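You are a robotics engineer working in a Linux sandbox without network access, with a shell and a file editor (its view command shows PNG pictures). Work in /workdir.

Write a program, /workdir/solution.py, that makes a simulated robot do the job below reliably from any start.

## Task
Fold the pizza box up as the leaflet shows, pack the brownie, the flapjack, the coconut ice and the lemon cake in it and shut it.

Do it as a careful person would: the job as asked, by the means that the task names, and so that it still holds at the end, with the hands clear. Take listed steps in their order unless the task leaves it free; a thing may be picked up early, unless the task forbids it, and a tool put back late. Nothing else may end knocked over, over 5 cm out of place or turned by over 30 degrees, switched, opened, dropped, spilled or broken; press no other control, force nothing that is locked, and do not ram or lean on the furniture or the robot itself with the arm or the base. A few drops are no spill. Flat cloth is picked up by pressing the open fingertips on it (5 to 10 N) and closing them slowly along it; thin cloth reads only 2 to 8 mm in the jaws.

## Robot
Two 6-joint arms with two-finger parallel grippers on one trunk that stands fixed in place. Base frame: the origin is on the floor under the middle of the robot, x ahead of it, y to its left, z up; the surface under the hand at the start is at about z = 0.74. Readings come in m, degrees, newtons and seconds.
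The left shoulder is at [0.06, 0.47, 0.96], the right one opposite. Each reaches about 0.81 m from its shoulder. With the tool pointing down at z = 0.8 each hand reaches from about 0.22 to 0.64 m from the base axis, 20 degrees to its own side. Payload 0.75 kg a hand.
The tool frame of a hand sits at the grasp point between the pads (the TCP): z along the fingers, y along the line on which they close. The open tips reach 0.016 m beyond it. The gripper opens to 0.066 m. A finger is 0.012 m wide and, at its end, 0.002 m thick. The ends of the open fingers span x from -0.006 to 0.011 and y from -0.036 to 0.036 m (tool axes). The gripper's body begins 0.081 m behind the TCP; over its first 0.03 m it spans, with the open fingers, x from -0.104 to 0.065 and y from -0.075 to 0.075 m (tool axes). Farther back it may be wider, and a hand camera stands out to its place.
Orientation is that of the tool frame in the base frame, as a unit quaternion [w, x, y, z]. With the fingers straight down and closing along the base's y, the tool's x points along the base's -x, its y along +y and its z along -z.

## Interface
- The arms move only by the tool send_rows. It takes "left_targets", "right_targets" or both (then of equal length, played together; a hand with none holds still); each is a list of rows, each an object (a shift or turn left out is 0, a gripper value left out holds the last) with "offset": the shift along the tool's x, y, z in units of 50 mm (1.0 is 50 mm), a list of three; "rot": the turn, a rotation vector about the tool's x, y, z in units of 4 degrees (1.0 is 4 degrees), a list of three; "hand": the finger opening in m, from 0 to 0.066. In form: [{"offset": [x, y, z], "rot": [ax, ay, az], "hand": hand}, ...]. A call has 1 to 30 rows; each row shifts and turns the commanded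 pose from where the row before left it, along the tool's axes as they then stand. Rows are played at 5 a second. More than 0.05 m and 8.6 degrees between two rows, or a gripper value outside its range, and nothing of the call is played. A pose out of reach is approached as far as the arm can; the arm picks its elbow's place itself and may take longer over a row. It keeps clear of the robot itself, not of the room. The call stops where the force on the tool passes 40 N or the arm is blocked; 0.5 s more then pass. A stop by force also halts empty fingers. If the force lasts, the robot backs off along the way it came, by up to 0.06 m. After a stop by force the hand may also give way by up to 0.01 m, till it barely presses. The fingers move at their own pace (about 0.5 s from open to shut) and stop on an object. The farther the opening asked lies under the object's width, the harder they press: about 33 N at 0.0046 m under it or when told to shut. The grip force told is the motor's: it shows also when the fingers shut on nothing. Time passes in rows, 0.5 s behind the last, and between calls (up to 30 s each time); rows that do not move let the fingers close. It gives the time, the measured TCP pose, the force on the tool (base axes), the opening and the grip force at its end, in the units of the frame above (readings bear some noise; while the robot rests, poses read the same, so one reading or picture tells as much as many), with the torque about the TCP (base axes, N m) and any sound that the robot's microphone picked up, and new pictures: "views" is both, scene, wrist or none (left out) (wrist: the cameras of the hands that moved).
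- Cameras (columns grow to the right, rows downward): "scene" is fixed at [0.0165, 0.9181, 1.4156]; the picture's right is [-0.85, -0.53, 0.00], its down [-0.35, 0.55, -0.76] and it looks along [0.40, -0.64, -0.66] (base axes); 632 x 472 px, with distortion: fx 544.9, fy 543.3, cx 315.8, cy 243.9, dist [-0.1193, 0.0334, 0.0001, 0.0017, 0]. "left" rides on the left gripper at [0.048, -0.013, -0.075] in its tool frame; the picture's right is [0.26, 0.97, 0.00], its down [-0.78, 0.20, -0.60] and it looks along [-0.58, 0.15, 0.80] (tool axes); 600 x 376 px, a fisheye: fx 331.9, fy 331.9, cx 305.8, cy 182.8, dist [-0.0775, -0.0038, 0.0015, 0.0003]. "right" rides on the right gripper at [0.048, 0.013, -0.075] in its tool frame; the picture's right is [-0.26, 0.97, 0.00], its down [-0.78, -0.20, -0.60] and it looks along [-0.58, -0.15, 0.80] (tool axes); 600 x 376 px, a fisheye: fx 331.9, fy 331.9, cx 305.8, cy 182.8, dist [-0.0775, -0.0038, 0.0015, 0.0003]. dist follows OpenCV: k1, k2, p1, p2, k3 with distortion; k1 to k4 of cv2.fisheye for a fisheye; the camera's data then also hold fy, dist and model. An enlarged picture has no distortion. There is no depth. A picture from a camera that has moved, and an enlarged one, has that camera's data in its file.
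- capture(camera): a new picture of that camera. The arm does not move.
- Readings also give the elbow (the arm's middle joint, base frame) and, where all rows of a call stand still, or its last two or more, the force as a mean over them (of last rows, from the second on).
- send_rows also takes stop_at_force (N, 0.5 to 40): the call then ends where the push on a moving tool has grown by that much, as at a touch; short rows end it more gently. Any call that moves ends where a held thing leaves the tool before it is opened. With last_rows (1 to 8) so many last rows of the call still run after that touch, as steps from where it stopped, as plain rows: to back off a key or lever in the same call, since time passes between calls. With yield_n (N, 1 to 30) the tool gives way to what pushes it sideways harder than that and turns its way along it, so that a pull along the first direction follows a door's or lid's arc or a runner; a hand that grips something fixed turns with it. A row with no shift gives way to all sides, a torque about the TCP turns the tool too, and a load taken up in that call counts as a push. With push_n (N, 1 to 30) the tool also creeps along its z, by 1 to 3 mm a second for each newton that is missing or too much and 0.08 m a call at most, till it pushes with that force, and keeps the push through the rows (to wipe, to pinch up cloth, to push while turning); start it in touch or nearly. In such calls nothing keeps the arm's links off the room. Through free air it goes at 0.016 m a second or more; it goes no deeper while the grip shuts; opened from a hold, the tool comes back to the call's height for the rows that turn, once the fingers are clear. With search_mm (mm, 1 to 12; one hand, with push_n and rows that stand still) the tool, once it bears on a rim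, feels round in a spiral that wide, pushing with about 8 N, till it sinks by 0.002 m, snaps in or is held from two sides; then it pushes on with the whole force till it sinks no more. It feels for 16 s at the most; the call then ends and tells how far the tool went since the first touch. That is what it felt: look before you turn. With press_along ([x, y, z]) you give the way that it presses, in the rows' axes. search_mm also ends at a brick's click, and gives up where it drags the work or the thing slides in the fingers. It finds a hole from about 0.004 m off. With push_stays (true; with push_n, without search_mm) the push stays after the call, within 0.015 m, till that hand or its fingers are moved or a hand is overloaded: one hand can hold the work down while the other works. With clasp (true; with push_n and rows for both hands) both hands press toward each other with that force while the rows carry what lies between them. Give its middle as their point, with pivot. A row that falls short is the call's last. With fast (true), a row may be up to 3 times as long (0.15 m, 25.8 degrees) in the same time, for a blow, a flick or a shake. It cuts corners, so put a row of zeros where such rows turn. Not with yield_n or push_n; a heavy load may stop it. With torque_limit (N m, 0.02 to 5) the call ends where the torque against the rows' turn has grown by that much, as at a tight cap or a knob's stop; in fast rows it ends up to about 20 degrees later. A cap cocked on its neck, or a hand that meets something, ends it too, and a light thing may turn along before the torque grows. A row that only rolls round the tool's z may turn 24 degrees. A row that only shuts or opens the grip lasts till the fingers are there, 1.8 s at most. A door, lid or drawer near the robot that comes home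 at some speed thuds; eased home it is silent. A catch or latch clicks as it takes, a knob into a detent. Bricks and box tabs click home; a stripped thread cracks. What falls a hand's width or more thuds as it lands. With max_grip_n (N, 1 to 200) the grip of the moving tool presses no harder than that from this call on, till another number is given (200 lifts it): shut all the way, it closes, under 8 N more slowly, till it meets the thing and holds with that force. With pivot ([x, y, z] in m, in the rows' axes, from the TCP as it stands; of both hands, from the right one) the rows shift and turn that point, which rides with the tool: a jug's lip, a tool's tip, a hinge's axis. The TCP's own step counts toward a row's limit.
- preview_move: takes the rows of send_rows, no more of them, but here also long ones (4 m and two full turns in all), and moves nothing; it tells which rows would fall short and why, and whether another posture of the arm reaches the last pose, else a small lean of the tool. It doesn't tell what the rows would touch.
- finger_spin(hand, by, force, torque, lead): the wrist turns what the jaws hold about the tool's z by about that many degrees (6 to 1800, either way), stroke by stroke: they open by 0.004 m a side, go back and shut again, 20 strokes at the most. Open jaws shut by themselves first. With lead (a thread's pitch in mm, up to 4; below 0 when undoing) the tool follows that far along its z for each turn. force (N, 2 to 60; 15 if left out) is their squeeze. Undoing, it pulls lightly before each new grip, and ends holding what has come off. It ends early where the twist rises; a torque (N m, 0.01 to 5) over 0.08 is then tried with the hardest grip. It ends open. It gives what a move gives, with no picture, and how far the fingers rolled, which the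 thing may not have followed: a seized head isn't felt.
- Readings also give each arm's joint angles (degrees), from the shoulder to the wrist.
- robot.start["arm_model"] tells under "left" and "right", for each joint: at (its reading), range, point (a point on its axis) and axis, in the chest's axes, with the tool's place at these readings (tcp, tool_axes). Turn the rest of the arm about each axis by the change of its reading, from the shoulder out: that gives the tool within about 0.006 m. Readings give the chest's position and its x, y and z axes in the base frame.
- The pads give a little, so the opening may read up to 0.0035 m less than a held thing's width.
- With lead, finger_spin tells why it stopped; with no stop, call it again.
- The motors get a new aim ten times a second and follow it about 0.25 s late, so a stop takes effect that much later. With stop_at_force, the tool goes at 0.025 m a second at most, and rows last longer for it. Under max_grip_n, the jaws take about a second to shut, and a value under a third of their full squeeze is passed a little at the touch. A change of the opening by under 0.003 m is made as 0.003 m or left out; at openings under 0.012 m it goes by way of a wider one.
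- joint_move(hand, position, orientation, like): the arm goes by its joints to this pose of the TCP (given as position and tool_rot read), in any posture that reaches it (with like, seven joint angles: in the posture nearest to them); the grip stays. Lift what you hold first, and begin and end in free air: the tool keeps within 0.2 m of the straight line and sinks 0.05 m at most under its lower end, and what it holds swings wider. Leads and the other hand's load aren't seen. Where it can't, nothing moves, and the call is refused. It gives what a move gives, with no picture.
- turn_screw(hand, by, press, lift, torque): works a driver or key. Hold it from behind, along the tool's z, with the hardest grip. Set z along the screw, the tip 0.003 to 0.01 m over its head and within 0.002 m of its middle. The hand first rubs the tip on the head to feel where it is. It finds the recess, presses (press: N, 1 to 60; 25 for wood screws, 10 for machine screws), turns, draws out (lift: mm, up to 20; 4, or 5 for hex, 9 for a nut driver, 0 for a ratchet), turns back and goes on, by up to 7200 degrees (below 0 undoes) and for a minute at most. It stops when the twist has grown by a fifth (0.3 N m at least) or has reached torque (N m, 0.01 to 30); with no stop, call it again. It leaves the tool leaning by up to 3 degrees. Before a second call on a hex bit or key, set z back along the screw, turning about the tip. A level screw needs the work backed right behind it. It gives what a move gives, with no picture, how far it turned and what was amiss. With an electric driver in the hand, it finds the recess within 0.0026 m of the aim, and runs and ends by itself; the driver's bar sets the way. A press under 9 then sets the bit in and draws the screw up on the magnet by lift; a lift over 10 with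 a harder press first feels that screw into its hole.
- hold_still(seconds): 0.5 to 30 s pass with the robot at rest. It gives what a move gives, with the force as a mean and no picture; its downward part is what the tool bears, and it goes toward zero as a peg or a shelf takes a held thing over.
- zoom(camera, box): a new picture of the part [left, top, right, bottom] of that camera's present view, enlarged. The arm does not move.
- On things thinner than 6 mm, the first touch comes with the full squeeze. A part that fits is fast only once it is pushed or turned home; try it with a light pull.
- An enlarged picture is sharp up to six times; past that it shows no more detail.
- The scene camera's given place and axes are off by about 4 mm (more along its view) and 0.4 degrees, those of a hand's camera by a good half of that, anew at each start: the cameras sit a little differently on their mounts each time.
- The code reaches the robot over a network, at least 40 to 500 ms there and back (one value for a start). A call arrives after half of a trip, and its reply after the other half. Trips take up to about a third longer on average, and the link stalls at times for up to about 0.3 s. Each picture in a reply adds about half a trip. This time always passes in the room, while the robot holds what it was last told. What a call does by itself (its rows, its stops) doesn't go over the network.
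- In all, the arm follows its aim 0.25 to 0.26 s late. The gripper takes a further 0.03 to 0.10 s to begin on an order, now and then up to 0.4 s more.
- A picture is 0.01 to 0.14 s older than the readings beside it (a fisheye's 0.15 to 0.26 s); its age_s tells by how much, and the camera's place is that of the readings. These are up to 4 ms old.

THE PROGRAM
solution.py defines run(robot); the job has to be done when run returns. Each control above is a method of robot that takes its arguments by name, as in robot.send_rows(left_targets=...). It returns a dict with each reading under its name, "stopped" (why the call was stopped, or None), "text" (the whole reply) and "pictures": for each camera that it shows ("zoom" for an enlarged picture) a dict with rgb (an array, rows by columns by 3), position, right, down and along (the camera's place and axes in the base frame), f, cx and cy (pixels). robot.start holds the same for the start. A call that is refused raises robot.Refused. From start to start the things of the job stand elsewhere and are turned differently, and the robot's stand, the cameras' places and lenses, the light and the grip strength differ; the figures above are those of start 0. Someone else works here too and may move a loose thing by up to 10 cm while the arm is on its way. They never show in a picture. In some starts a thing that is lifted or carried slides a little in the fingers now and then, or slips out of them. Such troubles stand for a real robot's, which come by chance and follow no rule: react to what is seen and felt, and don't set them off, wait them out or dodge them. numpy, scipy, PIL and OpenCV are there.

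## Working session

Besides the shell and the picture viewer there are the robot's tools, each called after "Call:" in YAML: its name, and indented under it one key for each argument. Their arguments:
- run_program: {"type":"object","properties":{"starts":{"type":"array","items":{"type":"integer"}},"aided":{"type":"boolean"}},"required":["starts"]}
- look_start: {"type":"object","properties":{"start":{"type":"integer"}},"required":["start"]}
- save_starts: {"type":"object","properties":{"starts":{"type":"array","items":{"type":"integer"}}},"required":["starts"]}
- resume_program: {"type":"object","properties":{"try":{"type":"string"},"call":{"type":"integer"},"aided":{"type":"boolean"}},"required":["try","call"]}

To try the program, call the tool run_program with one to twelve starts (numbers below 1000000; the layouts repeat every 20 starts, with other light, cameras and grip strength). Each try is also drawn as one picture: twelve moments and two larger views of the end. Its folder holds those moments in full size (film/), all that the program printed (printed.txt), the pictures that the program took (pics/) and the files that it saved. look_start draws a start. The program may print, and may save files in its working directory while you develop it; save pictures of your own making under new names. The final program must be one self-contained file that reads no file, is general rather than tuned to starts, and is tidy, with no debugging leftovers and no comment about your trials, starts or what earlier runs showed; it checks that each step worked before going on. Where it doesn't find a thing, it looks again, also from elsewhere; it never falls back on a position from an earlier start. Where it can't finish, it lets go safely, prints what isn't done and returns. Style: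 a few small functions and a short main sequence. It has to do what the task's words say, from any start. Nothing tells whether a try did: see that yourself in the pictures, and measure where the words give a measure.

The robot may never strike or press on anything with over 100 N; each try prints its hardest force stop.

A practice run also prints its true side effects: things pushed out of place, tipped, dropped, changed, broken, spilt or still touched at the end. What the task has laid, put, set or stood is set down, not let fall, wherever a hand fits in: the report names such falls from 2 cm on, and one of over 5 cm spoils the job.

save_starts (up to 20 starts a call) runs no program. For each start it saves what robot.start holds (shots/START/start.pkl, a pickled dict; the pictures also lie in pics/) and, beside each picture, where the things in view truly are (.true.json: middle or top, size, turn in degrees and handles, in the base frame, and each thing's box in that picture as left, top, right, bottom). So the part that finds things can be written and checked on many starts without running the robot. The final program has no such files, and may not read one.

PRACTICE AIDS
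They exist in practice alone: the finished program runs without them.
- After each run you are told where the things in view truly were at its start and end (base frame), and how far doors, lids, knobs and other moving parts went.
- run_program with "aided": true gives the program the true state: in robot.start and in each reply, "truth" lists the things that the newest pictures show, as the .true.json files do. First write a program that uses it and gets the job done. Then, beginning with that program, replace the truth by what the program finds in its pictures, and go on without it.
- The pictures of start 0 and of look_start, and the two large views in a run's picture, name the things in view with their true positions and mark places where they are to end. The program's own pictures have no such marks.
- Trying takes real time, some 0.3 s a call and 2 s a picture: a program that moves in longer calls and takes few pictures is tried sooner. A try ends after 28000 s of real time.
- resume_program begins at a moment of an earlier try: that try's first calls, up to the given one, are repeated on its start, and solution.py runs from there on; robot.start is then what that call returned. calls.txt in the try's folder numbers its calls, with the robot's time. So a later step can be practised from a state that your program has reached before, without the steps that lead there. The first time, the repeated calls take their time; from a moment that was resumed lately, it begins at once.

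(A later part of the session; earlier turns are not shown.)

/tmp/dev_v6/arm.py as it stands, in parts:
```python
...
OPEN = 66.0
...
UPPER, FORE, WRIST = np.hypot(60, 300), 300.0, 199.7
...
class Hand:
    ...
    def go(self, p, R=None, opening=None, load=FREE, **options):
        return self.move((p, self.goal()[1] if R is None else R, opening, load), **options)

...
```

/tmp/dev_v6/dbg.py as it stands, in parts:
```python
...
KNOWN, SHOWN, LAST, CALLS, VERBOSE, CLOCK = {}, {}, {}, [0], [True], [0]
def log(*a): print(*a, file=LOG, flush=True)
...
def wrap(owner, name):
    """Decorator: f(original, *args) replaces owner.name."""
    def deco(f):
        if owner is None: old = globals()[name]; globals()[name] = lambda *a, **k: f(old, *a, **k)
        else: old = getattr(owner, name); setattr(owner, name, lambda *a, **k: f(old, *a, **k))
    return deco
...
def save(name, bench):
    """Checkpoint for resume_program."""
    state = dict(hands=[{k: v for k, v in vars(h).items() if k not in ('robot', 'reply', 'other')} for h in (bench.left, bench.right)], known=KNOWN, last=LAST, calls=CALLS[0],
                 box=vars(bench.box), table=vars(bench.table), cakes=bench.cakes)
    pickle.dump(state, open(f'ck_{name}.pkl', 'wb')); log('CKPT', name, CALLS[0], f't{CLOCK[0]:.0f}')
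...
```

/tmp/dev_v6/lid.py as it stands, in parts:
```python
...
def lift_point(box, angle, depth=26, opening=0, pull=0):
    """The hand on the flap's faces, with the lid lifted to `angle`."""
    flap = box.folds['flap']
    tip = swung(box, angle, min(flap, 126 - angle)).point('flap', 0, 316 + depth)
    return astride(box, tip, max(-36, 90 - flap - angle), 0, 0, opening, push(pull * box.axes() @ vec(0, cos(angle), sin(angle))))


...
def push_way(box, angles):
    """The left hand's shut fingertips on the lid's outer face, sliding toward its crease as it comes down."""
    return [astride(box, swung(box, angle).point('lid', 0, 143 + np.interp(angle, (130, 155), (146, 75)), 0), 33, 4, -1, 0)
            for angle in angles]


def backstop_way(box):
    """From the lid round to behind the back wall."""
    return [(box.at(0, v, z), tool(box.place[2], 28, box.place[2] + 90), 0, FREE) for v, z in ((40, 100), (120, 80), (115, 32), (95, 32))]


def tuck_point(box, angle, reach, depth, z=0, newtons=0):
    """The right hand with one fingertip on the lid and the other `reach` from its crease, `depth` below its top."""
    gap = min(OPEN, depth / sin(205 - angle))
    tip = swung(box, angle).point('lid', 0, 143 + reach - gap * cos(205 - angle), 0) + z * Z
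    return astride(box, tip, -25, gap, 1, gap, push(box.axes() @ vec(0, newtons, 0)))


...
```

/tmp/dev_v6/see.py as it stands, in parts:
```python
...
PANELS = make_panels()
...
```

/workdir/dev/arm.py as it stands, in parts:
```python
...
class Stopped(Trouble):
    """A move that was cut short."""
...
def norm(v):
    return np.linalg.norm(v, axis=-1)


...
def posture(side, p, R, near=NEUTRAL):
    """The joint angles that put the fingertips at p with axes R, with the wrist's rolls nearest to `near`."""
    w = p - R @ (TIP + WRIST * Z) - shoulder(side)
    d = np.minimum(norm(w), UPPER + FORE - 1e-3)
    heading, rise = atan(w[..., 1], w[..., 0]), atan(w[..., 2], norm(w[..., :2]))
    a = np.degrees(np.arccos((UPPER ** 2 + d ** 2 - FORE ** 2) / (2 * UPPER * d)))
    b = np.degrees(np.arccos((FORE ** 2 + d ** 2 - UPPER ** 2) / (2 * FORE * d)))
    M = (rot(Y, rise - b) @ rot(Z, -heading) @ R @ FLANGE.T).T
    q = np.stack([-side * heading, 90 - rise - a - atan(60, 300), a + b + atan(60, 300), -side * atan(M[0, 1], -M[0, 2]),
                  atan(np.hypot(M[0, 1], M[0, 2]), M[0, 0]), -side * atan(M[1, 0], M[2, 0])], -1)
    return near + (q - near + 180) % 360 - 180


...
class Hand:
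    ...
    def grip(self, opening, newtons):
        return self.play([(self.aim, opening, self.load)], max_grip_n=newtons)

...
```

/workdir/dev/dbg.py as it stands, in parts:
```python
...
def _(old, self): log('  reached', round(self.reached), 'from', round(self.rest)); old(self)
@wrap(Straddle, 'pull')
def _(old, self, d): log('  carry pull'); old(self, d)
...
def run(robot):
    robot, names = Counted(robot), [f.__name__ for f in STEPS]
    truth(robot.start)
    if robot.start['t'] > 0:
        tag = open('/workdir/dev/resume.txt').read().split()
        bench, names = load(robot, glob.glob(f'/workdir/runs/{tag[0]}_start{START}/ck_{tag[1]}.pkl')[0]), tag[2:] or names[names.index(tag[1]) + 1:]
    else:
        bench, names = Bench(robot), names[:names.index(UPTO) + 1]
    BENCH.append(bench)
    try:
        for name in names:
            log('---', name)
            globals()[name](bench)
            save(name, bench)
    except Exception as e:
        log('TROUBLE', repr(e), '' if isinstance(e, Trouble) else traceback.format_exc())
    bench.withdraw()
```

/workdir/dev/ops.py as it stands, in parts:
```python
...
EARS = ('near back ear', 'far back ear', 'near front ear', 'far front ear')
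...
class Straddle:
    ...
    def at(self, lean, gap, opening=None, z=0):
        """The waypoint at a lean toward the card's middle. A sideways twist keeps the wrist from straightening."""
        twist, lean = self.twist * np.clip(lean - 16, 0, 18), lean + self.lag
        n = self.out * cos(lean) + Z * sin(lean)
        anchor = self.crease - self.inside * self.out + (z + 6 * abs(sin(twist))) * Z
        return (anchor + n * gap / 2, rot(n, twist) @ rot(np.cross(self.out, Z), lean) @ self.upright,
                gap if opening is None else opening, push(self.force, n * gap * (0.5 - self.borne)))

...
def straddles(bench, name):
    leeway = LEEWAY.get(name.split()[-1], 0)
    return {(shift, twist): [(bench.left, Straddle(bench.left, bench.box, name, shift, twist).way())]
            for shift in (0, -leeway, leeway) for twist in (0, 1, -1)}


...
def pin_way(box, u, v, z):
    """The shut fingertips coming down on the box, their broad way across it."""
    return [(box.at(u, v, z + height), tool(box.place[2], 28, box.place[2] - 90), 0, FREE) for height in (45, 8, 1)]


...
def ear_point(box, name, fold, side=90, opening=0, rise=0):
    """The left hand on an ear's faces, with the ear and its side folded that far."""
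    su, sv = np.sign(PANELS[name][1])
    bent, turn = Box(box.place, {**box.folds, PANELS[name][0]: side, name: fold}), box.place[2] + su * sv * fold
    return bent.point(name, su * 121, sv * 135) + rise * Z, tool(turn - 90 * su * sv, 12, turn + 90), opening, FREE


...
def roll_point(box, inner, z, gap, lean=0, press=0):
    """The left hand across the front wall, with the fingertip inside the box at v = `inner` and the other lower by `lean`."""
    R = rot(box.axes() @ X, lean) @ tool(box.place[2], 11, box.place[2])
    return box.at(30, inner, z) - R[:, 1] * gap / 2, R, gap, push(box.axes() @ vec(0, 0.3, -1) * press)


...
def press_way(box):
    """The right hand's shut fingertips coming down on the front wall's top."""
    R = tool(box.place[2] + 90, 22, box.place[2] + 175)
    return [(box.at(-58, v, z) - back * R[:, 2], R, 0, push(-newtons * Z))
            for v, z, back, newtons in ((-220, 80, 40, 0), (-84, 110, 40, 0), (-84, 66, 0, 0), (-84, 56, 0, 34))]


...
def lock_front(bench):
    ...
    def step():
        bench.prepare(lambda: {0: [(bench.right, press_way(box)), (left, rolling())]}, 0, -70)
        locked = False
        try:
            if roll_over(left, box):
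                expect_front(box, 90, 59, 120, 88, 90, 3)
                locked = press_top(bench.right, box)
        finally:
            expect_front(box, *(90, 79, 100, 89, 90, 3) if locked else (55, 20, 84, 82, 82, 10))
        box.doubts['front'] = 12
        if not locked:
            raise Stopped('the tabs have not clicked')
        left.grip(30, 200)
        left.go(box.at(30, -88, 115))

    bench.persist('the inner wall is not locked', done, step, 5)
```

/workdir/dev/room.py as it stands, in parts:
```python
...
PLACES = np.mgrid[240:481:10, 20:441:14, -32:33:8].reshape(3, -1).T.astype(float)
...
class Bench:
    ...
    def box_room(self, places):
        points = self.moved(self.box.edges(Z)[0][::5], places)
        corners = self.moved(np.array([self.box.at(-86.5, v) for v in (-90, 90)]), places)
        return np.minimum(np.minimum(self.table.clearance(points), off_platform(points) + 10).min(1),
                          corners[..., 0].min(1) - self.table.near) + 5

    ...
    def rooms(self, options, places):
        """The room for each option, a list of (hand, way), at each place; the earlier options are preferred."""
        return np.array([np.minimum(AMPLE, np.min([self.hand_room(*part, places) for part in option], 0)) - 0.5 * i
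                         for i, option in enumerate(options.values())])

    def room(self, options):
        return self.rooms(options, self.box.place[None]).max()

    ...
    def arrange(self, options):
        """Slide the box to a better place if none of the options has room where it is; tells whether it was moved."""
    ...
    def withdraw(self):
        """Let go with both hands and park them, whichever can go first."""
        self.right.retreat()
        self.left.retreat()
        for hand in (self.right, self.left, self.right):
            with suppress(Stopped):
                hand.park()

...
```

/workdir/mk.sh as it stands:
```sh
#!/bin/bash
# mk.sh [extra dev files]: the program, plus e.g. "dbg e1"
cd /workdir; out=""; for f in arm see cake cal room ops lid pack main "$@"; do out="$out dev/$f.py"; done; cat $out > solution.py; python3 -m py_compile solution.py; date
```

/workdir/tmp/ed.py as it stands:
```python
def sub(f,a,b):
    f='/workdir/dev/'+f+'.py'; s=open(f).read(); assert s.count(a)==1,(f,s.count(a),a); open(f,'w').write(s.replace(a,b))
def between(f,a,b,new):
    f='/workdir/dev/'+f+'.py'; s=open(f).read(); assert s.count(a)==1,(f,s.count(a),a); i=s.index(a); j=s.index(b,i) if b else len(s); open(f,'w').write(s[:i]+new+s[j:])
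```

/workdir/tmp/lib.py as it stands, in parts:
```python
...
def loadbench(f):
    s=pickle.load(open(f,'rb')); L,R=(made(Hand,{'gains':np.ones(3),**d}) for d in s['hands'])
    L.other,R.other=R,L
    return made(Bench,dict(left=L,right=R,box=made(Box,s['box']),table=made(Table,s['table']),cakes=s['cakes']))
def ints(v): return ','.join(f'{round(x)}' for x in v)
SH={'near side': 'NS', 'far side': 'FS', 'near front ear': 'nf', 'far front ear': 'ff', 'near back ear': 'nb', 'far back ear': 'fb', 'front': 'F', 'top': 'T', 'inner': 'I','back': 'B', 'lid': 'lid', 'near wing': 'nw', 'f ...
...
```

```bash
cd /workdir; cat > tmp/e.py <<'E'
from ed import *
sub('ops', '''        box.doubts['front'] = 12
        if not locked:
            raise Stopped('the tabs have not clicked')
        left.grip(30, 200)
        left.go(box.at(30, -88, 115))
''', '''        box.doubts['front'] = 12
        left.grip(30 if locked else OPEN, 200)
        left.go(box.at(30, -88, 115))
''')
E
cd tmp && python3 e.py; cd ..; ls runs/*/ck_survey.pkl | sed 's/runs.//; s/.ck_survey.pkl//' | tr '\n' ' '
cat > tmp/plan.py <<'E'
from lib import *
def stages(b):
    box=b.box; F=box.folds; L,R=b.left,b.right
    yield 'FS',lambda:straddles(b,'far side')
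    F['far side']=78
    yield 'NS',lambda:straddles(b,'near side')
    F['near side']=78
    for name in EARS:
        su,sv=np.sign(PANELS[name][1]); ang=163 if sv>0 else 142
        yield SH[name],lambda:{0:[(R,pin_way(box,-62*su*(sv<0),-184,3)),(L,[ear_point(box,name,0,78,36)]+[ear_point(box,name,f) for f in np.linspace(0,ang,9)])]}
        F[name]=90
    yield 'I',lambda:straddles(b,'inner')
    F['inner']=80
    yield 'F',lambda:straddles(b,'front')
    F['front']=50
    yield 'lock',lambda:{0:[(R,press_way(box)),(L,[roll_point(box,*v) for v in ((-100, 90, 54), (-74, 60, 58, 6), (-58, 52, 60, 9), (-82, 19, 11))])]}
    F.update({'front':90,'top':79,'inner':100,'near side':89,'far side':89})
    for n in ('far wing','near wing','flap'):
        yield SH[n],lambda:straddles(b,n)
        F[n]=84 if 'wing' in n else 55
    yield 'raise',lambda:{0:[(R, pin_way(box, -86.5, -50, 53)), (L, [lift_point(box, angle) for angle in (0, 30, 60, 85, 106)])]}
    F['back']=38
    yield 'shut',lambda:{0:[(L, push_way(box, (20, 60, 100, 130, 159)) + backstop_way(box)),(R, [tuck_point(box, 161, 212, 30, 60), tuck_point(box, 161, 165, 32), tuck_point(box, 180, 210, 20)])]}
if __name__=='__main__':
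  for n in map(int,sys.argv[1:]):
    b=loadbench(sorted(glob.glob(f'/workdir/runs/*_start{n}/ck_survey.pkl'))[-1]); b.stops=0
    out=f'#{n} '
    b.carry=lambda way,place: setattr(b.box,'place',place.copy())
    for name,o in stages(b):
        moved=b.arrange(o()); moved=b.arrange(o()) or moved
        best=np.minimum(b.rooms(o(),PLACES).max(0),b.box_room(PLACES)).max()
        out+=f' {name}'+(f'[{ints(b.box.place)}]' if moved else '')+f'{b.room(o()):.0f}'+(f'/{best:.0f}' if b.room(o())<5 else '')
    print(out,flush=True)
E
cd tmp; time python3 plan.py 16 7 15 13
```

```text
059_start0 059_start12 059_start16 059_start19 059_start2 059_start3 059_start7 059_start8 060_start12 060_start16 060_start3 060_start4 060_start7 063_start1 063_start10 063_start12 063_start13 063_start15 063_start16 063_start18 063_start3 063_start7 063_start9 064_start18 064_start2 064_start8 065_start10 065_start18 065_start4 #16  FS-2/20 NS[400,104,16]20 nb18 fb11 nf6 ff[340,174,8]20 I13 F19 lock[330,160,32]19 fw[380,104,16]19 nw[270,20,0]-37/nan fl15 raise[370,174,0]20 shut10
#7  FS20 NS[390,202,8]18 nb16 fb16 nf[340,230,0]20 ff20 I20 F20 lock[330,160,32]19 fw[380,132,8]20 nw[270,20,0]-38/nan fl16 raise[370,174,-8]20 shut19
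#15  FS19 NS[400,258,0]20 nb12 fb12 nf[370,272,-8]14 ff20 I20 F20 lock[360,174,24]20 fw16 nw[270,90,0]-40/nan fl15 raise[360,174,-8]20 shut20
#13  FS20 NS[400,160,0]20 nb16 fb16 nf16 ff8 I[350,188,0]20 F20 lock[360,174,24]20 fw8 nw[420,90,-8]20 fl14 raise[370,160,0]20 shut19<string>:93: RuntimeWarning: invalid value encountered in arccos
<string>:94: RuntimeWarning: invalid value encountered in arccos

real	1m42.235s
user	1m38.514s
sys	0m3.661s
```

```bash
cd /workdir; cat > tmp/e.py <<'E'
from ed import *
sub('arm', 'd = np.minimum(norm(w), UPPER + FORE - 1e-3)', 'd = np.clip(norm(w), 10, UPPER + FORE - 1e-3)')
between('dbg', '''    try:
        for name in names:''', None, '''    while names:
        name = names.pop(0)
        try:
            log('---', name)
            globals()[name](bench)
            save(name, bench)
        except Exception as e:
            log('TROUBLE', repr(e), '' if isinstance(e, Trouble) else traceback.format_exc())
            bench.withdraw()
            names = ['fold_lid'] * ('fold_lid' in names and name != 'survey')
    bench.withdraw()
''')
sub('dbg', '''@wrap(Straddle, 'pull')''', '''@wrap(Straddle, 'share')
def _(old, self):
    s = old(self)
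    if s != SHOWN.get('share'): log('  share', round(s, 1)); SHOWN['share'] = s
    return s
@wrap(Straddle, 'pull')''')
E
cd tmp && python3 e.py; python3 plan.py 16 7; cd ..; ./mk.sh dbg e1
```

```text
#16  FS-2/20 NS[400,104,16]20 nb18 fb11 nf6 ff[340,174,8]20 I13 F19 lock[330,160,32]19 fw[380,104,16]19 nw[390,20,0]20 fl17 raise[370,174,0]20 shut10
#7  FS20 NS[390,202,8]18 nb16 fb16 nf[340,230,0]20 ff20 I20 F20 lock[330,160,32]19 fw[380,132,8]20 nw[380,132,-8]20 fl19 raise10 shut20
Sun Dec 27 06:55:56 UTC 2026
```

Call:
run_program:
  starts: [0,2,4,5,6,8,10,11,14,16,17,19]
  aided: true

```text
start 0: the program ran to its end; ended at 1485 s after 945 calls; force stops 0; side effects: none; picture: runs/066_start0/film.png
truly, at the start (base frame, m): pizza box middle [0.404, 0.283, 0.741], turned -12.0 degrees; brownie middle [0.478, -0.174, 0.759], turned -91.0 degrees; pizza box inside top [0.404, 0.285, 0.743], turned -12.0 degrees; flapjack middle [0.479, -0.088, 0.759], turned -89.0 degrees; coconut ice middle [0.378, -0.174, 0.759], turned -87.0 degrees; lemon cake middle [0.379, -0.088, 0.759], turned -90.0 degrees; square cake slab middle [0.428, -0.131, 0.744], turned -90.0 degrees; pizza box inner wall middle [0.368, 0.112, 0.741], turned to 0.0 degrees (shut 90.0, open 0.0); pizza box front wall middle [0.38, 0.168, 0.741], turned to -0.0 degrees (shut 90.0, open 0.0); pizza box wall top middle [0.374, 0.14, 0.741], turned to -0.0 degrees (shut 90.0, open 0.0); pizza box left front ear middle [0.27, 0.191, 0.741], turned to -0.0 degrees (shut 90.0, open 0.0); pizza box left side middle [0.294, 0.306, 0.741], turned to 0.0 degrees (shut 90.0, open 0.0); pizza box right front ear middle [0.49, 0.146, 0.741], turned to -0.0 degrees (shut 90.0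, open 0.0); pizza box right side middle [0.514, 0.261, 0.741], turned to 0.0 degrees (shut 90.0, open 0.0); pizza box back wall middle [0.428, 0.398, 0.741], turned to -0.0 degrees (shut 90.0, open 0.0); pizza box left back ear middle [0.318, 0.42, 0.741], turned to 0.0 degrees (shut 90.0, open 0.0)
truly, at the end (base frame, m): pizza box middle [0.386, 0.117, 0.742], turned -8.0 degrees; brownie middle [0.478, -0.174, 0.759], turned -91.0 degrees; pizza box inside top [0.386, 0.119, 0.743], turned -8.0 degrees; flapjack middle [0.479, -0.088, 0.759], turned -89.0 degrees; coconut ice middle [0.378, -0.174, 0.759], turned -87.0 degrees; lemon cake middle [0.379, -0.088, 0.759], turned -90.0 degrees; pizza box left lid wing middle [0.317, 0.361, 0.742], turned to 0.8 degrees (shut 90.0, open 0.0); pizza box lid middle [0.418, 0.344, 0.741], turned to 0.0 degrees (shut 90.0, open 0.0); pizza box lid flap middle [0.433, 0.45, 0.742], turned to 0.2 degrees (shut 90.0, open 0.0); pizza box left back ear middle [0.34, 0.209, 0.767], turned to 96.5 degrees (shut 90.0, open 0.0); pizza box right lid wing middle [0.501, 0.335, 0.761], turned to 85.7 degrees (shut 90.0, open 0.0); pizza box back wall middle [0.402, 0.233, 0.742], turned to -0.1 degrees (shut 90.0, open 0.0); feeding bottle middle [0.49, -0.63, 0.793], turned -90.0 degrees; pizza box right back ear middle [0.456, 0.192, 0.768], turned to 97.2 degrees (shut 90.0, open 0.0); pizza box left side middle [0.3, 0.129, 0.767], turned to 89.7 degrees (shut 90.0, open 0.0); square cake slab middle [0.428, -0.131, 0.744], turned -90.0 degrees
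truly, parts that move: pizza box inner wall turns from 90 (shut) to 0 (open) degrees: 0 at the start, -1.1 to 148.3 on the way, 101 at the end; pizza box front wall turns from 90 (shut) to 0 (open) degrees: -0 at the start, -1.7 to 90.5 on the way, 89.6 at the end; pizza box wall top turns from 90 (shut) to 0 (open) degrees: -0 at the start, -0.3 to 80 on the way, 78 at the end; pizza box left front ear turns from 90 (shut) to 0 (open) degrees: -0 at the start, -4.7 to 142.3 on the way, 89.6 at the end; pizza box left side turns from 90 (shut) to 0 (open) degrees: 0 at the start, 0 to 135.4 on the way, 89.7 at the end; pizza box right front ear turns from 90 (shut) to 0 (open) degrees: -0 at the start, -9.1 to 140.2 on the way, 89.6 at the end; pizza box right side turns from 90 (shut) to 0 (open) degrees: 0 at the start, 0 to 139 on the way, 88.6 at the end; pizza box back wall turns from 90 (shut) to 0 (open) degrees: -0 at the start, -2.7 to 0.2 on the way, -0.1 at the end

start 2: the program ran to its end; ended at 1423 s after 799 calls; force stops 0; side effects: none; picture: runs/066_start2/film.png
truly, at the start (base frame, m): pizza box middle [0.401, 0.159, 0.742], turned -8.0 degrees; brownie middle [0.351, -0.092, 0.759], turned 58.0 degrees; pizza box inside top [0.401, 0.161, 0.743], turned -8.0 degrees; flapjack middle [0.306, -0.165, 0.759], turned 60.0 degrees; coconut ice middle [0.436, -0.144, 0.759], turned 62.0 degrees; lemon cake middle [0.391, -0.218, 0.759], turned 59.0 degrees; square cake slab middle [0.371, -0.155, 0.744], turned 59.0 degrees; pizza box inner wall middle [0.378, -0.014, 0.742], turned to 0.0 degrees (shut 90.0, open 0.0); pizza box left front ear middle [0.274, 0.058, 0.742], turned to 0.0 degrees (shut 90.0, open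 0.0); pizza box wall top middle [0.382, 0.015, 0.742], turned to -0.0 degrees (shut 90.0, open 0.0); pizza box left side middle [0.29, 0.174, 0.742], turned to -0.0 degrees (shut 90.0, open 0.0); pizza box front wall middle [0.386, 0.043, 0.742], turned to -0.0 degrees (shut 90.0, open 0.0); pizza box right front ear middle [0.497, 0.028, 0.742], turned to 0.0 degrees (shut 90.0, open 0.0); pizza box left back ear middle [0.306, 0.29, 0.742], turned to 0.0 degrees (shut 90.0, open 0.0); pizza box back wall middle [0.417, 0.276, 0.742], turned to 0.0 degrees (shut 90.0, open 0.0); pizza box right side middle [0.512, 0.145, 0.742], turned to 0.0 degrees (shut 90.0, open 0.0)
truly, at the end (base frame, m): pizza box middle [0.362, 0.239, 0.742], turned 30.0 degrees; brownie middle [0.35, -0.094, 0.759], turned 59.0 degrees; pizza box inside top [0.361, 0.24, 0.743], turned 30.0 degrees; flapjack middle [0.306, -0.168, 0.759], turned 60.0 degrees; coconut ice middle [0.436, -0.146, 0.759], turned 62.0 degrees; lemon cake middle [0.392, -0.219, 0.759], turned 59.0 degrees; pizza box right lid wing middle [0.319, 0.482, 0.761], turned to 86.6 degrees (shut 90.0, open 0.0); pizza box right back ear middle [0.379, 0.346, 0.775], turned to 97.0 degrees (shut 90.0, open 0.0); pizza box lid middle [0.249, 0.438, 0.741], turned to 0.0 degrees (shut 90.0, open 0.0); pizza box left back ear middle [0.266, 0.282, 0.771], turned to 96.9 degrees (shut 90.0, open 0.0); pizza box back wall middle [0.304, 0.341, 0.742], turned to -0.0 degrees (shut 90.0, open 0.0); pizza box left lid wing middle [0.158, 0.391, 0.742], turned to 1.1 degrees (shut 90.0, open 0.0); pizza box lid flap middle [0.196, 0.532, 0.742], turned to 0.2 degrees (shut 90.0, open 0.0); pizza box right side middle [0.444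, 0.286, 0.766], turned to 71.6 degrees (shut 90.0, open 0.0); pizza box left side middle [0.283, 0.194, 0.767], turned to 81.0 degrees (shut 90.0, open 0.0); square cake slab middle [0.371, -0.157, 0.744], turned 59.0 degrees
truly, parts that move: pizza box inner wall turns from 90 (shut) to 0 (open) degrees: 0 at the start, 0 to 154.8 on the way, 75.1 at the end; pizza box left front ear turns from 90 (shut) to 0 (open) degrees: 0 at the start, -7.4 to 142 on the way, 81.1 at the end; pizza box wall top turns from 90 (shut) to 0 (open) degrees: -0 at the start, -0.7 to 18 on the way, 7.3 at the end; pizza box left side turns from 90 (shut) to 0 (open) degrees: -0 at the start, -0 to 138.7 on the way, 81 at the end; pizza box front wall turns from 90 (shut) to 0 (open) degrees: -0 at the start, -3.8 to 92.5 on the way, 52.6 at the end; pizza box right front ear turns from 90 (shut) to 0 (open) degrees: 0 at the start, -2.4 to 153.5 on the way, 75.9 at the end; pizza box left back ear turns from 90 (shut) to 0 (open) degrees: 0 at the start, -7.3 to 163.4 on the way, 96.9 at the end; pizza box back wall turns from 90 (shut) to 0 (open) degrees: 0 at the start, -1.3 to 0.3 on the way, -0 at the end

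start 4: the program ran to its end; ended at 1902 s after 1139 calls; force stops 1, the hardest at 44 N; side effects: none; picture: runs/066_start4/film.png
truly, at the start (base frame, m): pizza box middle [0.412, 0.158, 0.741], turned -8.0 degrees; brownie middle [0.534, -0.253, 0.759], turned -173.0 degrees; pizza box inside top [0.412, 0.159, 0.743], turned -8.0 degrees; flapjack middle [0.619, -0.243, 0.759], turned -172.0 degrees; coconut ice middle [0.522, -0.154, 0.759], turned -170.0 degrees; lemon cake middle [0.607, -0.143, 0.759], turned -173.0 degrees; pizza box left front ear middle [0.284, 0.057, 0.741], turned to -0.0 degrees (shut 90.0, open 0.0); pizza box front wall middle [0.395, 0.041, 0.741], turned to -0.0 degrees (shut 90.0, open 0.0); pizza box wall top middle [0.391, 0.013, 0.741], turned to -0.0 degrees (shut 90.0, open 0.0); pizza box inner wall middle [0.387, -0.015, 0.741], turned to 0.0 degrees (shut 90.0, open 0.0); pizza box left side middle [0.301, 0.174, 0.741], turned to 0.0 degrees (shut 90.0, open 0.0); square cake slab middle [0.57, -0.198, 0.744], turned -173.0 degrees; pizza box right front ear middle [0.506, 0.025, 0.741], turned to -0.0 degrees (shut 90.0, open 0.0); pizza box right side middle [0.523, 0.141, 0.741], turned to 0.0 degrees (shut 90.0, open 0.0); pizza box left back ear middle [0.318, 0.289, 0.741], turned to 0.0 degrees (shut 90.0, open 0.0); pizza box back wall middle [0.429, 0.274, 0.741], turned to -0.0 degrees (shut 90.0, open 0.0)
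truly, at the end (base frame, m): pizza box middle [0.337, 0.017, 0.741], turned 2.0 degrees; pizza box inside top [0.337, 0.018, 0.743], turned 2.0 degrees; pizza box wall top middle [0.339, -0.072, 0.793], turned to 77.0 degrees (shut 90.0, open 0.0); pizza box left front ear middle [0.282, -0.073, 0.767], turned to 89.6 degrees (shut 90.0, open 0.0); pizza box front wall middle [0.339, -0.075, 0.767], turned to 89.6 degrees (shut 90.0, open 0.0); pizza box inner wall middle [0.339, -0.068, 0.769], turned to 102.0 degrees (shut 90.0, open 0.0); pizza box lid flap middle [0.339, -0.063, 0.77], turned to 86.8 degrees (shut 90.0, open 0.0); pizza box left back ear middle [0.276, 0.104, 0.767], turned to 89.5 degrees (shut 90.0, open 0.0); pizza box back wall middle [0.334, 0.109, 0.767], turned to 87.6 degrees (shut 90.0, open 0.0); square cake slab middle [0.57, -0.198, 0.744], turned -173.0 degrees
truly, parts that move: pizza box left front ear turns from 90 (shut) to 0 (open) degrees: -0 at the start, -4.7 to 141.3 on the way, 89.6 at the end; pizza box front wall turns from 90 (shut) to 0 (open) degrees: -0 at the start, -1.1 to 90.5 on the way, 89.6 at the end; pizza box wall top turns from 90 (shut) to 0 (open) degrees: -0 at the start, -0.1 to 80.6 on the way, 77 at the end; pizza box inner wall turns from 90 (shut) to 0 (open) degrees: 0 at the start, -0.7 to 144 on the way, 102 at the end; pizza box left side turns from 90 (shut) to 0 (open) degrees: 0 at the start, 0 to 136.9 on the way, 89.8 at the end; pizza box right front ear turns from 90 (shut) to 0 (open) degrees: -0 at the start, -4.9 to 140.1 on the way, 89.6 at the end; pizza box right side turns from 90 (shut) to 0 (open) degrees: 0 at the start, 0 to 136.9 on the way, 89.3 at the end; pizza box left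 back ear turns from 90 (shut) to 0 (open) degrees: 0 at the start, -4.7 to 162.7 on the way, 89.5 at the end

start 5: the program ran to its end; ended at 1666 s after 1114 calls; force stops 2, the hardest at 40 N; side effects: none; picture: runs/066_start5/film.png
truly, at the start (base frame, m): pizza box middle [0.361, 0.29, 0.741], turned -7.0 degrees; brownie middle [0.432, -0.156, 0.759], turned -169.0 degrees; pizza box inside top [0.362, 0.291, 0.743], turned -7.0 degrees; flapjack middle [0.516, -0.14, 0.759], turned -168.0 degrees; coconut ice middle [0.412, -0.058, 0.759], turned -165.0 degrees; lemon cake middle [0.497, -0.041, 0.759], turned -169.0 degrees; pizza box wall top middle [0.344, 0.145, 0.741], turned to -0.0 degrees (shut 90.0, open 0.0); pizza box front wall middle [0.348, 0.173, 0.741], turned to -0.0 degrees (shut 90.0, open 0.0); pizza box inner wall middle [0.341, 0.116, 0.741], turned to 0.0 degrees (shut 90.0, open 0.0); square cake slab middle [0.464, -0.099, 0.744], turned -169.0 degrees; pizza box left front ear middle [0.236, 0.186, 0.741], turned to -0.0 degrees (shut 90.0, open 0.0); pizza box right front ear middle [0.459, 0.16, 0.741], turned to -0.0 degrees (shut 90.0, open 0.0); pizza box left side middle [0.25, 0.303, 0.741], turned to 0.0 degrees (shut 90.0, open 0.0); pizza box right side middle [0.473, 0.276, 0.741], turned to 0.0 degrees (shut 90.0, open 0.0); pizza box back wall middle [0.375, 0.406, 0.741], turned to -0.0 degrees (shut 90.0, open 0.0); pizza box left back ear middle [0.264, 0.419, 0.741], turned to 0.0 degrees (shut 90.0, open 0.0)
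truly, at the end (base frame, m): pizza box middle [0.426, 0.147, 0.741], turned 12.0 degrees; brownie middle [0.432, -0.156, 0.759], turned -169.0 degrees; pizza box inside top [0.426, 0.148, 0.743], turned 12.0 degrees; flapjack middle [0.516, -0.14, 0.759], turned -168.0 degrees; coconut ice middle [0.412, -0.058, 0.759], turned -165.0 degrees; lemon cake middle [0.497, -0.041, 0.759], turned -169.0 degrees; pizza box left lid wing middle [0.296, 0.357, 0.761], turned to 85.9 degrees (shut 90.0, open 0.0); pizza box lid flap middle [0.358, 0.467, 0.759], turned to 55.1 degrees (shut 90.0, open 0.0); pizza box lid middle [0.378, 0.371, 0.741], turned to 0.0 degrees (shut 90.0, open 0.0); pizza box right lid wing middle [0.458, 0.391, 0.761], turned to 91.2 degrees (shut 90.0, open 0.0); feeding bottle middle [0.49, -0.58, 0.793], turned -90.0 degrees; pizza box left back ear middle [0.348, 0.217, 0.77], turned to 96.5 degrees (shut 90.0, open 0.0); pizza box back wall middle [0.402, 0.261, 0.741], turned to -0.0 degrees (shut 90.0, open 0.0); pizza box right back ear middle [0.469, 0.242, 0.77], turned to 96.8 degrees (shut 90.0, open 0.0); feeding bottle middle [0.49, -0.67, 0.793], turned -110.0 degrees; pizza box left side middle [0.338, 0.128, 0.767], turned to 82.9 degrees (shut 90.0, open 0.0)
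truly, parts that move: pizza box wall top turns from 90 (shut) to 0 (open) degrees: -0 at the start, -0.2 to 18.9 on the way, 5.6 at the end; pizza box front wall turns from 90 (shut) to 0 (open) degrees: -0 at the start, -0.8 to 91.7 on the way, 14.3 at the end; pizza box inner wall turns from 90 (shut) to 0 (open) degrees: 0 at the start, -1 to 154.7 on the way, 77.7 at the end; pizza box left front ear turns from 90 (shut) to 0 (open) degrees: -0 at the start, -9.1 to 140.9 on the way, 78.9 at the end; pizza box right front ear turns from 90 (shut) to 0 (open) degrees: -0 at the start, -13 to 141.1 on the way, 79.8 at the end; pizza box left side turns from 90 (shut) to 0 (open) degrees: 0 at the start, 0 to 137.5 on the way, 82.9 at the end; pizza box right side turns from 90 (shut) to 0 (open) degrees: 0 at the start, 0 to 140.6 on the way, 82.7 at the end; pizza box back wall turns from 90 (shut) to 0 (open) degrees: -0 at the start, -0.5 to 0.3 on the way, -0 at the end

start 6: the program ran to its end; ended at 1723 s after 1109 calls; force stops 1, the hardest at 40 N; side effects: none; picture: runs/066_start6/film.png
truly, at the start (base frame, m): pizza box middle [0.29, 0.121, 0.741], turned -19.0 degrees; brownie middle [0.414, -0.094, 0.759], turned 24.0 degrees; pizza box inside top [0.29, 0.123, 0.743], turned -19.0 degrees; flapjack middle [0.336, -0.13, 0.759], turned 26.0 degrees; coconut ice middle [0.456, -0.185, 0.759], turned 28.0 degrees; lemon cake middle [0.378, -0.221, 0.759], turned 25.0 degrees; pizza box right side middle [0.396, 0.085, 0.741], turned to 0.0 degrees (shut 90.0, open 0.0); pizza box back wall middle [0.327, 0.232, 0.741], turned to -0.0 degrees (shut 90.0, open 0.0); square cake slab middle [0.396, -0.157, 0.744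], turned 25.0 degrees; pizza box right back ear middle [0.433, 0.196, 0.741], turned to 0.0 degrees (shut 90.0, open 0.0); pizza box front wall middle [0.252, 0.01, 0.741], turned to -0.0 degrees (shut 90.0, open 0.0); pizza box right front ear middle [0.358, -0.026, 0.741], turned to -0.0 degrees (shut 90.0, open 0.0); pizza box left side middle [0.183, 0.157, 0.741], turned to 0.0 degrees (shut 90.0, open 0.0); pizza box wall top middle [0.243, -0.018, 0.741], turned to -0.0 degrees (shut 90.0, open 0.0); pizza box inner wall middle [0.234, -0.045, 0.741], turned to 0.0 degrees (shut 90.0, open 0.0); pizza box left back ear middle [0.22, 0.267, 0.741], turned to 0.0 degrees (shut 90.0, open 0.0)
truly, at the end (base frame, m): pizza box middle [0.293, 0.025, 0.741], turned -1.0 degrees; pizza box inside top [0.293, 0.027, 0.743], turned -1.0 degrees; square cake slab middle [0.398, -0.165, 0.744], turned 24.0 degrees; feeding bottle middle [0.44, -0.68, 0.793], turned -90.0 degrees; pizza box wall top middle [0.292, -0.063, 0.793], turned to 76.8 degrees (shut 90.0, open 0.0); pizza box back wall middle [0.294, 0.117, 0.767], turned to 88.3 degrees (shut 90.0, open 0.0); pizza box front wall middle [0.292, -0.067, 0.767], turned to 89.6 degrees (shut 90.0, open 0.0); pizza box left back ear middle [0.235, 0.111, 0.767], turned to 95.6 degrees (shut 90.0, open 0.0); pizza box inner wall middle [0.292, -0.06, 0.769], turned to 102.1 degrees (shut 90.0, open 0.0); pizza box left front ear middle [0.234, -0.063, 0.767], turned to 89.6 degrees (shut 90.0, open 0.0); pizza box lid flap middle [0.292, -0.055, 0.77], turned to 87.7 degrees (shut 90.0, open 0.0); feeding bottle middle [0.44, -0.77, 0.793], turned -110.0 degrees; pizza box lid middle [0.293, 0.031, 0.792], turned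 to 92.2 degrees (shut 90.0, open 0.0)
truly, parts that move: pizza box right side turns from 90 (shut) to 0 (open) degrees: 0 at the start, 0 to 137.7 on the way, 89.4 at the end; pizza box back wall turns from 90 (shut) to 0 (open) degrees: -0 at the start, -0.3 to 91.3 on the way, 88.3 at the end; pizza box right back ear turns from 90 (shut) to 0 (open) degrees: 0 at the start, -4.4 to 162.8 on the way, 95.6 at the end; pizza box front wall turns from 90 (shut) to 0 (open) degrees: -0 at the start, -0.9 to 94.5 on the way, 89.6 at the end; pizza box right front ear turns from 90 (shut) to 0 (open) degrees: -0 at the start, -4.4 to 140.3 on the way, 89.6 at the end; pizza box left side turns from 90 (shut) to 0 (open) degrees: 0 at the start, 0 to 137.3 on the way, 89.4 at the end; pizza box wall top turns from 90 (shut) to 0 (open) degrees: -0 at the start, -0.3 to 79.5 on the way, 76.8 at the end; pizza box inner wall turns from 90 (shut) to 0 (open) degrees: 0 at the start, -1.2 to 147.8 on the way, 102.1 at the end

start 8: the program ran to its end; ended at 1448 s after 945 calls; force stops 2, the hardest at 42 N; side effects: none; picture: runs/066_start8/film.png
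truly, at the start (base frame, m): pizza box middle [0.421, 0.142, 0.741], turned 13.0 degrees; brownie middle [0.452, -0.242, 0.759], turned 157.0 degrees; pizza box inside top [0.421, 0.144, 0.743], turned 13.0 degrees; flapjack middle [0.531, -0.275, 0.759], turned 158.0 degrees; coconut ice middle [0.49, -0.15, 0.759], turned 161.0 degrees; lemon cake middle [0.57, -0.183, 0.759], turned 157.0 degrees; square cake slab middle [0.511, -0.212, 0.744], turned 157.0 degrees; pizza box left side middle [0.312, 0.116, 0.741], turned to 0.0 degrees (shut 90.0, open 0.0); pizza box left back ear middle [0.286, 0.23, 0.741], turned to 0.0 degrees (shut 90.0, open 0.0); pizza box inner wall middle [0.461, -0.028, 0.741], turned to 0.0 degrees (shut 90.0, open 0.0); pizza box left front ear middle [0.339, 0.002, 0.741], turned to -0.0 degrees (shut 90.0, open 0.0); pizza box back wall middle [0.395, 0.256, 0.741], turned to -0.0 degrees (shut 90.0, open 0.0); pizza box wall top middle [0.454, 0.0, 0.741], turned to -0.0 degrees (shut 90.0, open 0.0); pizza box front wall middle [0.448, 0.028, 0.741], turned to -0.0 degrees (shut 90.0, open 0.0); pizza box right side middle [0.531, 0.167, 0.741], turned to 0.0 degrees (shut 90.0, open 0.0); pizza box left lid wing middle [0.269, 0.345, 0.741], turned to 0.0 degrees (shut 90.0, open 0.0)
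truly, at the end (base frame, m): pizza box middle [0.421, 0.133, 0.742], turned -7.0 degrees; brownie middle [0.452, -0.242, 0.759], turned 157.0 degrees; pizza box inside top [0.421, 0.134, 0.743], turned -7.0 degrees; flapjack middle [0.531, -0.275, 0.759], turned 158.0 degrees; coconut ice middle [0.49, -0.15, 0.759], turned 161.0 degrees; lemon cake middle [0.57, -0.183, 0.759], turned 157.0 degrees; pizza box left lid wing middle [0.365, 0.373, 0.761], turned to 87.0 degrees (shut 90.0, open 0.0); pizza box lid flap middle [0.458, 0.457, 0.759], turned to 58.3 degrees (shut 90.0, open 0.0); pizza box left back ear middle [0.37, 0.224, 0.77], turned to 96.4 degrees (shut 90.0, open 0.0); pizza box lid middle [0.447, 0.361, 0.741], turned to 0.1 degrees (shut 90.0, open 0.0); pizza box back wall middle [0.434, 0.249, 0.742], turned to -0.1 degrees (shut 90.0, open 0.0); pizza box right lid wing middle [0.53, 0.354, 0.761], turned to 87.9 degrees (shut 90.0, open 0.0); pizza box left side middle [0.332, 0.143, 0.767], turned to 83.3 degrees (shut 90.0, open 0.0); square cake slab middle [0.511, -0.212, 0.744], turned 157.0 degrees; pizza box right back ear middle [0.492, 0.21, 0.77], turned to 96.2 degrees (shut 90.0, open 0.0)
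truly, parts that move: pizza box left side turns from 90 (shut) to 0 (open) degrees: 0 at the start, 0 to 138.8 on the way, 83.3 at the end; pizza box left back ear turns from 90 (shut) to 0 (open) degrees: 0 at the start, -12.8 to 163.6 on the way, 96.4 at the end; pizza box inner wall turns from 90 (shut) to 0 (open) degrees: 0 at the start, -0.1 to 154.7 on the way, 64.4 at the end; pizza box left front ear turns from 90 (shut) to 0 (open) degrees: -0 at the start, -12.2 to 142.2 on the way, 81.9 at the end; pizza box back wall turns from 90 (shut) to 0 (open) degrees: -0 at the start, -1.3 to 0.6 on the way, -0.1 at the end; pizza box wall top turns from 90 (shut) to 0 (open) degrees: -0 at the start, -0.2 to 39.3 on the way, 15.9 at the end; pizza box front wall turns from 90 (shut) to 0 (open) degrees: -0 at the start, -2.6 to 92 on the way, 51 at the end; pizza box right side turns from 90 (shut) to 0 (open) degrees: 0 at the start, 0 to 139.6 on the way, 82.8 at the end

start 10: the program ran to its end; ended at 658 s after 506 calls; force stops 1, the hardest at 40 N; side effects: none; picture: runs/066_start10/film.png
truly, at the start (base frame, m): pizza box middle [0.377, 0.117, 0.741], turned 21.0 degrees; brownie middle [0.372, -0.147, 0.759], turned 108.0 degrees; pizza box inside top [0.376, 0.118, 0.743], turned 21.0 degrees; flapjack middle [0.4, -0.228, 0.759], turned 110.0 degrees; coconut ice middle [0.467, -0.115, 0.759], turned 112.0 degrees; lemon cake middle [0.495, -0.197, 0.759], turned 109.0 degrees; pizza box right side middle [0.482, 0.157, 0.741], turned to 0.0 degrees (shut 90.0, open 0.0); pizza box back wall middle [0.335, 0.226, 0.741], turned to -0.0 degrees (shut 90.0, open 0.0); pizza box right back ear middle [0.439,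 0.266, 0.741], turned to 0.0 degrees (shut 90.0, open 0.0); pizza box left side middle [0.273, 0.076, 0.741], turned to 0.0 degrees (shut 90.0, open 0.0); pizza box front wall middle [0.42, 0.007, 0.741], turned to -0.0 degrees (shut 90.0, open 0.0); square cake slab middle [0.434, -0.172, 0.744], turned 108.0 degrees; pizza box left back ear middle [0.23, 0.185, 0.741], turned to 0.0 degrees (shut 90.0, open 0.0); pizza box right front ear middle [0.524, 0.048, 0.741], turned to -0.0 degrees (shut 90.0, open 0.0); pizza box wall top middle [0.43, -0.02, 0.741], turned to -0.0 degrees (shut 90.0, open 0.0); pizza box left front ear middle [0.315, -0.034, 0.741], turned to -0.0 degrees (shut 90.0, open 0.0)
truly, at the end (base frame, m): pizza box middle [0.224, 0.051, 0.742], turned 27.0 degrees; brownie middle [0.373, -0.151, 0.759], turned 109.0 degrees; pizza box inside top [0.223, 0.053, 0.743], turned 27.0 degrees; flapjack middle [0.402, -0.232, 0.759], turned 111.0 degrees; coconut ice middle [0.467, -0.117, 0.759], turned 113.0 degrees; lemon cake middle [0.496, -0.198, 0.759], turned 110.0 degrees; pizza box right lid wing middle [0.208, 0.305, 0.742], turned to 0.2 degrees (shut 90.0, open 0.0); pizza box right back ear middle [0.27, 0.207, 0.742], turned to 0.3 degrees (shut 90.0, open 0.0); square cake slab middle [0.434, -0.175, 0.744], turned 110.0 degrees; pizza box lid middle [0.119, 0.255, 0.741], turned to 0.0 degrees (shut 90.0, open 0.0); feeding bottle middle [0.44, -0.68, 0.793], turned -90.0 degrees; pizza box inner wall middle [0.304, -0.104, 0.742], turned to 0.2 degrees (shut 90.0, open 0.0); pizza box left front ear middle [0.178, -0.104, 0.742], turned to 0.2 degrees (shut 90.0, open 0.0); pizza box back wall middle [0.17, 0.156, 0.741],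 turned to -0.0 degrees (shut 90.0, open 0.0); pizza box wall top middle [0.291, -0.078, 0.742], turned to 0.2 degrees (shut 90.0, open 0.0); pizza box right side middle [0.324, 0.103, 0.742], turned to 0.1 degrees (shut 90.0, open 0.0)
truly, parts that move: pizza box right side turns from 90 (shut) to 0 (open) degrees: 0 at the start, 0 to 12.7 on the way, 0.1 at the end; pizza box back wall turns from 90 (shut) to 0 (open) degrees: -0 at the start, -0 to 0.2 on the way, -0 at the end; pizza box right back ear turns from 90 (shut) to 0 (open) degrees: 0 at the start, 0 to 0.6 on the way, 0.3 at the end; pizza box left side turns from 90 (shut) to 0 (open) degrees: 0 at the start, 0 to 0.1 on the way, 0.1 at the end; pizza box front wall turns from 90 (shut) to 0 (open) degrees: -0 at the start, -0 to 0.9 on the way, 0.1 at the end; pizza box left back ear turns from 90 (shut) to 0 (open) degrees: 0 at the start, 0 to 0.2 on the way, 0.1 at the end; pizza box right front ear turns from 90 (shut) to 0 (open) degrees: -0 at the start, -0 to 0.5 on the way, 0.5 at the end; pizza box wall top turns from 90 (shut) to 0 (open) degrees: -0 at the start, -0 to 0.5 on the way, 0.2 at the end

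start 11: the program crashed; ended at 1173 s after 754 calls; force stops 0; side effects: none; picture: runs/066_start11/film.png
truly, at the start (base frame, m): pizza box middle [0.268, 0.173, 0.741], turned 6.0 degrees; brownie middle [0.41, -0.233, 0.759], turned -35.0 degrees; pizza box inside top [0.268, 0.174, 0.743], turned 6.0 degrees; flapjack middle [0.34, -0.184, 0.759], turned -34.0 degrees; coconut ice middle [0.353, -0.315, 0.759], turned -31.0 degrees; lemon cake middle [0.283, -0.266, 0.759], turned -35.0 degrees; pizza box right front ear middle [0.391, 0.067, 0.741], turned to -0.0 degrees (shut 90.0, open 0.0); square cake slab middle [0.347, -0.25, 0.744], turned -35.0 degrees; pizza box inner wall middle [0.285, -0.001, 0.741], turned to -0.0 degrees (shut 90.0, open 0.0); pizza box wall top middle [0.282, 0.027, 0.741], turned to -0.0 degrees (shut 90.0, open 0.0); pizza box front wall middle [0.279, 0.056, 0.741], turned to -0.0 degrees (shut 90.0, open 0.0); pizza box right side middle [0.38, 0.184, 0.741], turned to 0.0 degrees (shut 90.0, open 0.0); pizza box left front ear middle [0.168, 0.045, 0.741], turned to -0.0 degrees (shut 90.0, open 0.0); pizza box left side middle [0.156, 0.162, 0.741], turned to 0.0 degrees (shut 90.0, open 0.0); leaflet middle [0.645, 0.146, 0.873], turned -86.0 degrees; pizza box right back ear middle [0.368, 0.3, 0.741], turned to 0.0 degrees (shut 90.0, open 0.0)
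truly, at the end (base frame, m): pizza box middle [0.406, 0.105, 0.742], turned -5.0 degrees; brownie middle [0.41, -0.233, 0.759], turned -35.0 degrees; pizza box inside top [0.407, 0.107, 0.743], turned -5.0 degrees; flapjack middle [0.34, -0.184, 0.759], turned -34.0 degrees; coconut ice middle [0.353, -0.315, 0.759], turned -31.0 degrees; lemon cake middle [0.283, -0.266, 0.759], turned -35.0 degrees; pizza box lid flap middle [0.434, 0.44, 0.748], turned to 17.8 degrees (shut 90.0, open 0.0); pizza box lid middle [0.426, 0.333, 0.741], turned to 0.0 degrees (shut 90.0, open 0.0); pizza box right lid wing middle [0.51, 0.33, 0.761], turned to 82.1 degrees (shut 90.0, open 0.0); pizza box left lid wing middle [0.343, 0.344, 0.761], turned to 87.1 degrees (shut 90.0, open 0.0); pizza box back wall middle [0.416, 0.222, 0.742], turned to -0.0 degrees (shut 90.0, open 0.0); square cake slab middle [0.347, -0.25, 0.744], turned -35.0 degrees; pizza box right back ear middle [0.472, 0.185, 0.768], turned to 96.5 degrees (shut 90.0, open 0.0); pizza box left back ear middle [0.355, 0.194, 0.767], turned to 97.3 degrees (shut 90.0, open 0.0); lid middle [0.785, 0.535, 0.86], turned -96.0 degrees; leaflet middle [0.648, 0.145, 0.873], turned -87.0 degrees
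truly, parts that move: pizza box right front ear turns from 90 (shut) to 0 (open) degrees: -0 at the start, -2.9 to 141.9 on the way, 89.6 at the end; pizza box inner wall turns from 90 (shut) to 0 (open) degrees: -0 at the start, -0.1 to 144 on the way, 100.5 at the end; pizza box wall top turns from 90 (shut) to 0 (open) degrees: -0 at the start, -0.2 to 80.4 on the way, 78.5 at the end; pizza box front wall turns from 90 (shut) to 0 (open) degrees: -0 at the start, -2.5 to 92.9 on the way, 89.6 at the end; pizza box right side turns from 90 (shut) to 0 (open) degrees: 0 at the start, 0 to 134.5 on the way, 88.6 at the end; pizza box left front ear turns from 90 (shut) to 0 (open) degrees: -0 at the start, -11.8 to 141.7 on the way, 89.6 at the end; pizza box left side turns from 90 (shut) to 0 (open) degrees: 0 at the start, 0 to 139.2 on the way, 89.1 at the end; pizza box right back ear turns from 90 (shut) to 0 (open) degrees: 0 at the start, -2.5 to 162.4 on the way, 96.5 at the end
e "solution.py", line 228, in move
    return self.play(self.steps(waypoints, step), **options)
           ~~~~~~~~~^^^^^^^^^^^^^^^^^^^^^^^^^^^^^^^^^^^^^^^^
  File "solution.py", line 1467, in <lambda>
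    else: old = getattr(owner, name); setattr(owner, name, lambda *a, **k: f(old, *a, **k))
                                                                           ~^^^^^^^^^^^^^^
  File "solution.py", line 1471, in _
    try: return old(self, steps, **o)
                ~~~^^^^^^^^^^^^^^^^^^
  File "solution.py", line 210, in play
    reply = self.robot.send_rows(**{self.name + '_targets': list(targets)}, **options)
  File "solution.py", line 1457, in call
    truth(r); CLOCK[0] = r.get('t', CLOCK[0])
    ~~~~~^^^
  File "solution.py", line 1431, in truth
    KNOWN.update({TRUE[k]: t['now'] for k, t in T.items() if k in TRUE})
                           ~^^^^^^^
KeyError: 'now'

During handling of the above exception, another exception occurred:

Traceback (most recent call last):
  File "solution.py", line 1554, in run
    bench.withdraw()
    ~~~~~~~~~~~~~~^^
  File "solution.py", line 779, in withdraw
    self.left.retreat()
    ~~~~~~~~~~~~~~~~~^^
  File "solution.py", line 270, in retreat
    self.move(*[(p - 15 * R[:, 2] + z * Z, R, None, FREE) for z in (0, 115 - p[2])])
    ~~~~~~~~~^^^^^^^^^^^^^^^^^^^^^^^^^^^^^^^^^^^^^^^^^^^^^^^^^^^^^^^^^^^^^^^^^^^^^^^
  File "solution.py", line 228, in move
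    return self.play(self.steps(waypoints, step), **options)
           ~~~~~~~~~^^^^^^^^^^^^^^^^^^^^^^^^^^^^^^^^^^^^^^^^
  File "solution.py", line 1467, in <lambda>
    else: old = getattr(owner, name); setattr(owner, name, lambda *a, **k: f(old, *a, **k))
                                                                           ~^^^^^^^^^^^^^^
  File "solution.py", line 1471, in _
    try: return old(self, steps, **o)
                ~~~^^^^^^^^^^^^^^^^^^
  File "solution.py", line 210, in play
    reply = self.robot.send_rows(**{self.name + '_targets': list(targets)}, **options)
  File "solution.py", line 1457, in call
    truth(r); CLOCK[0] = r.get('t', CLOCK[0])
    ~~~~~^^^
  File "solution.py", line 1431, in truth
    KNOWN.update({TRUE[k]: t['now'] for k, t in T.items() if k in TRUE})
                           ~^^^^^^^
KeyError: 'now'

start 14: the program ran to its end; ended at 1883 s after 1161 calls; force stops 0; side effects: none; picture: runs/066_start14/film.png
truly, at the start (base frame, m): pizza box middle [0.38, 0.279, 0.741], turned 8.0 degrees; brownie middle [0.574, -0.058, 0.759], turned -20.0 degrees; pizza box inside top [0.38, 0.281, 0.743], turned 8.0 degrees; flapjack middle [0.493, -0.029, 0.759], turned -19.0 degrees; coconut ice middle [0.54, -0.152, 0.759], turned -16.0 degrees; lemon cake middle [0.459, -0.123, 0.759], turned -20.0 degrees; feeding bottle middle [0.49, -0.72, 0.793], turned -110.0 degrees; feeding bottle middle [0.49, -0.63, 0.793], turned -90.0 degrees; feeding bottle middle [0.49, -0.81, 0.793], turned -70.0 degrees; pizza box front wall middle [0.397, 0.163, 0.741], turned to -0.0 degrees (shut 90.0, open 0.0); pizza box left side middle [0.269, 0.263, 0.741], turned to 0.0 degrees (shut 90.0, open 0.0);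 pizza box right side middle [0.491, 0.295, 0.741], turned to 0.0 degrees (shut 90.0, open 0.0); pizza box wall top middle [0.401, 0.135, 0.741], turned to -0.0 degrees (shut 90.0, open 0.0); pizza box left front ear middle [0.286, 0.147, 0.741], turned to -0.0 degrees (shut 90.0, open 0.0); pizza box back wall middle [0.363, 0.395, 0.741], turned to -0.0 degrees (shut 90.0, open 0.0); pizza box inner wall middle [0.405, 0.107, 0.741], turned to 0.0 degrees (shut 90.0, open 0.0)
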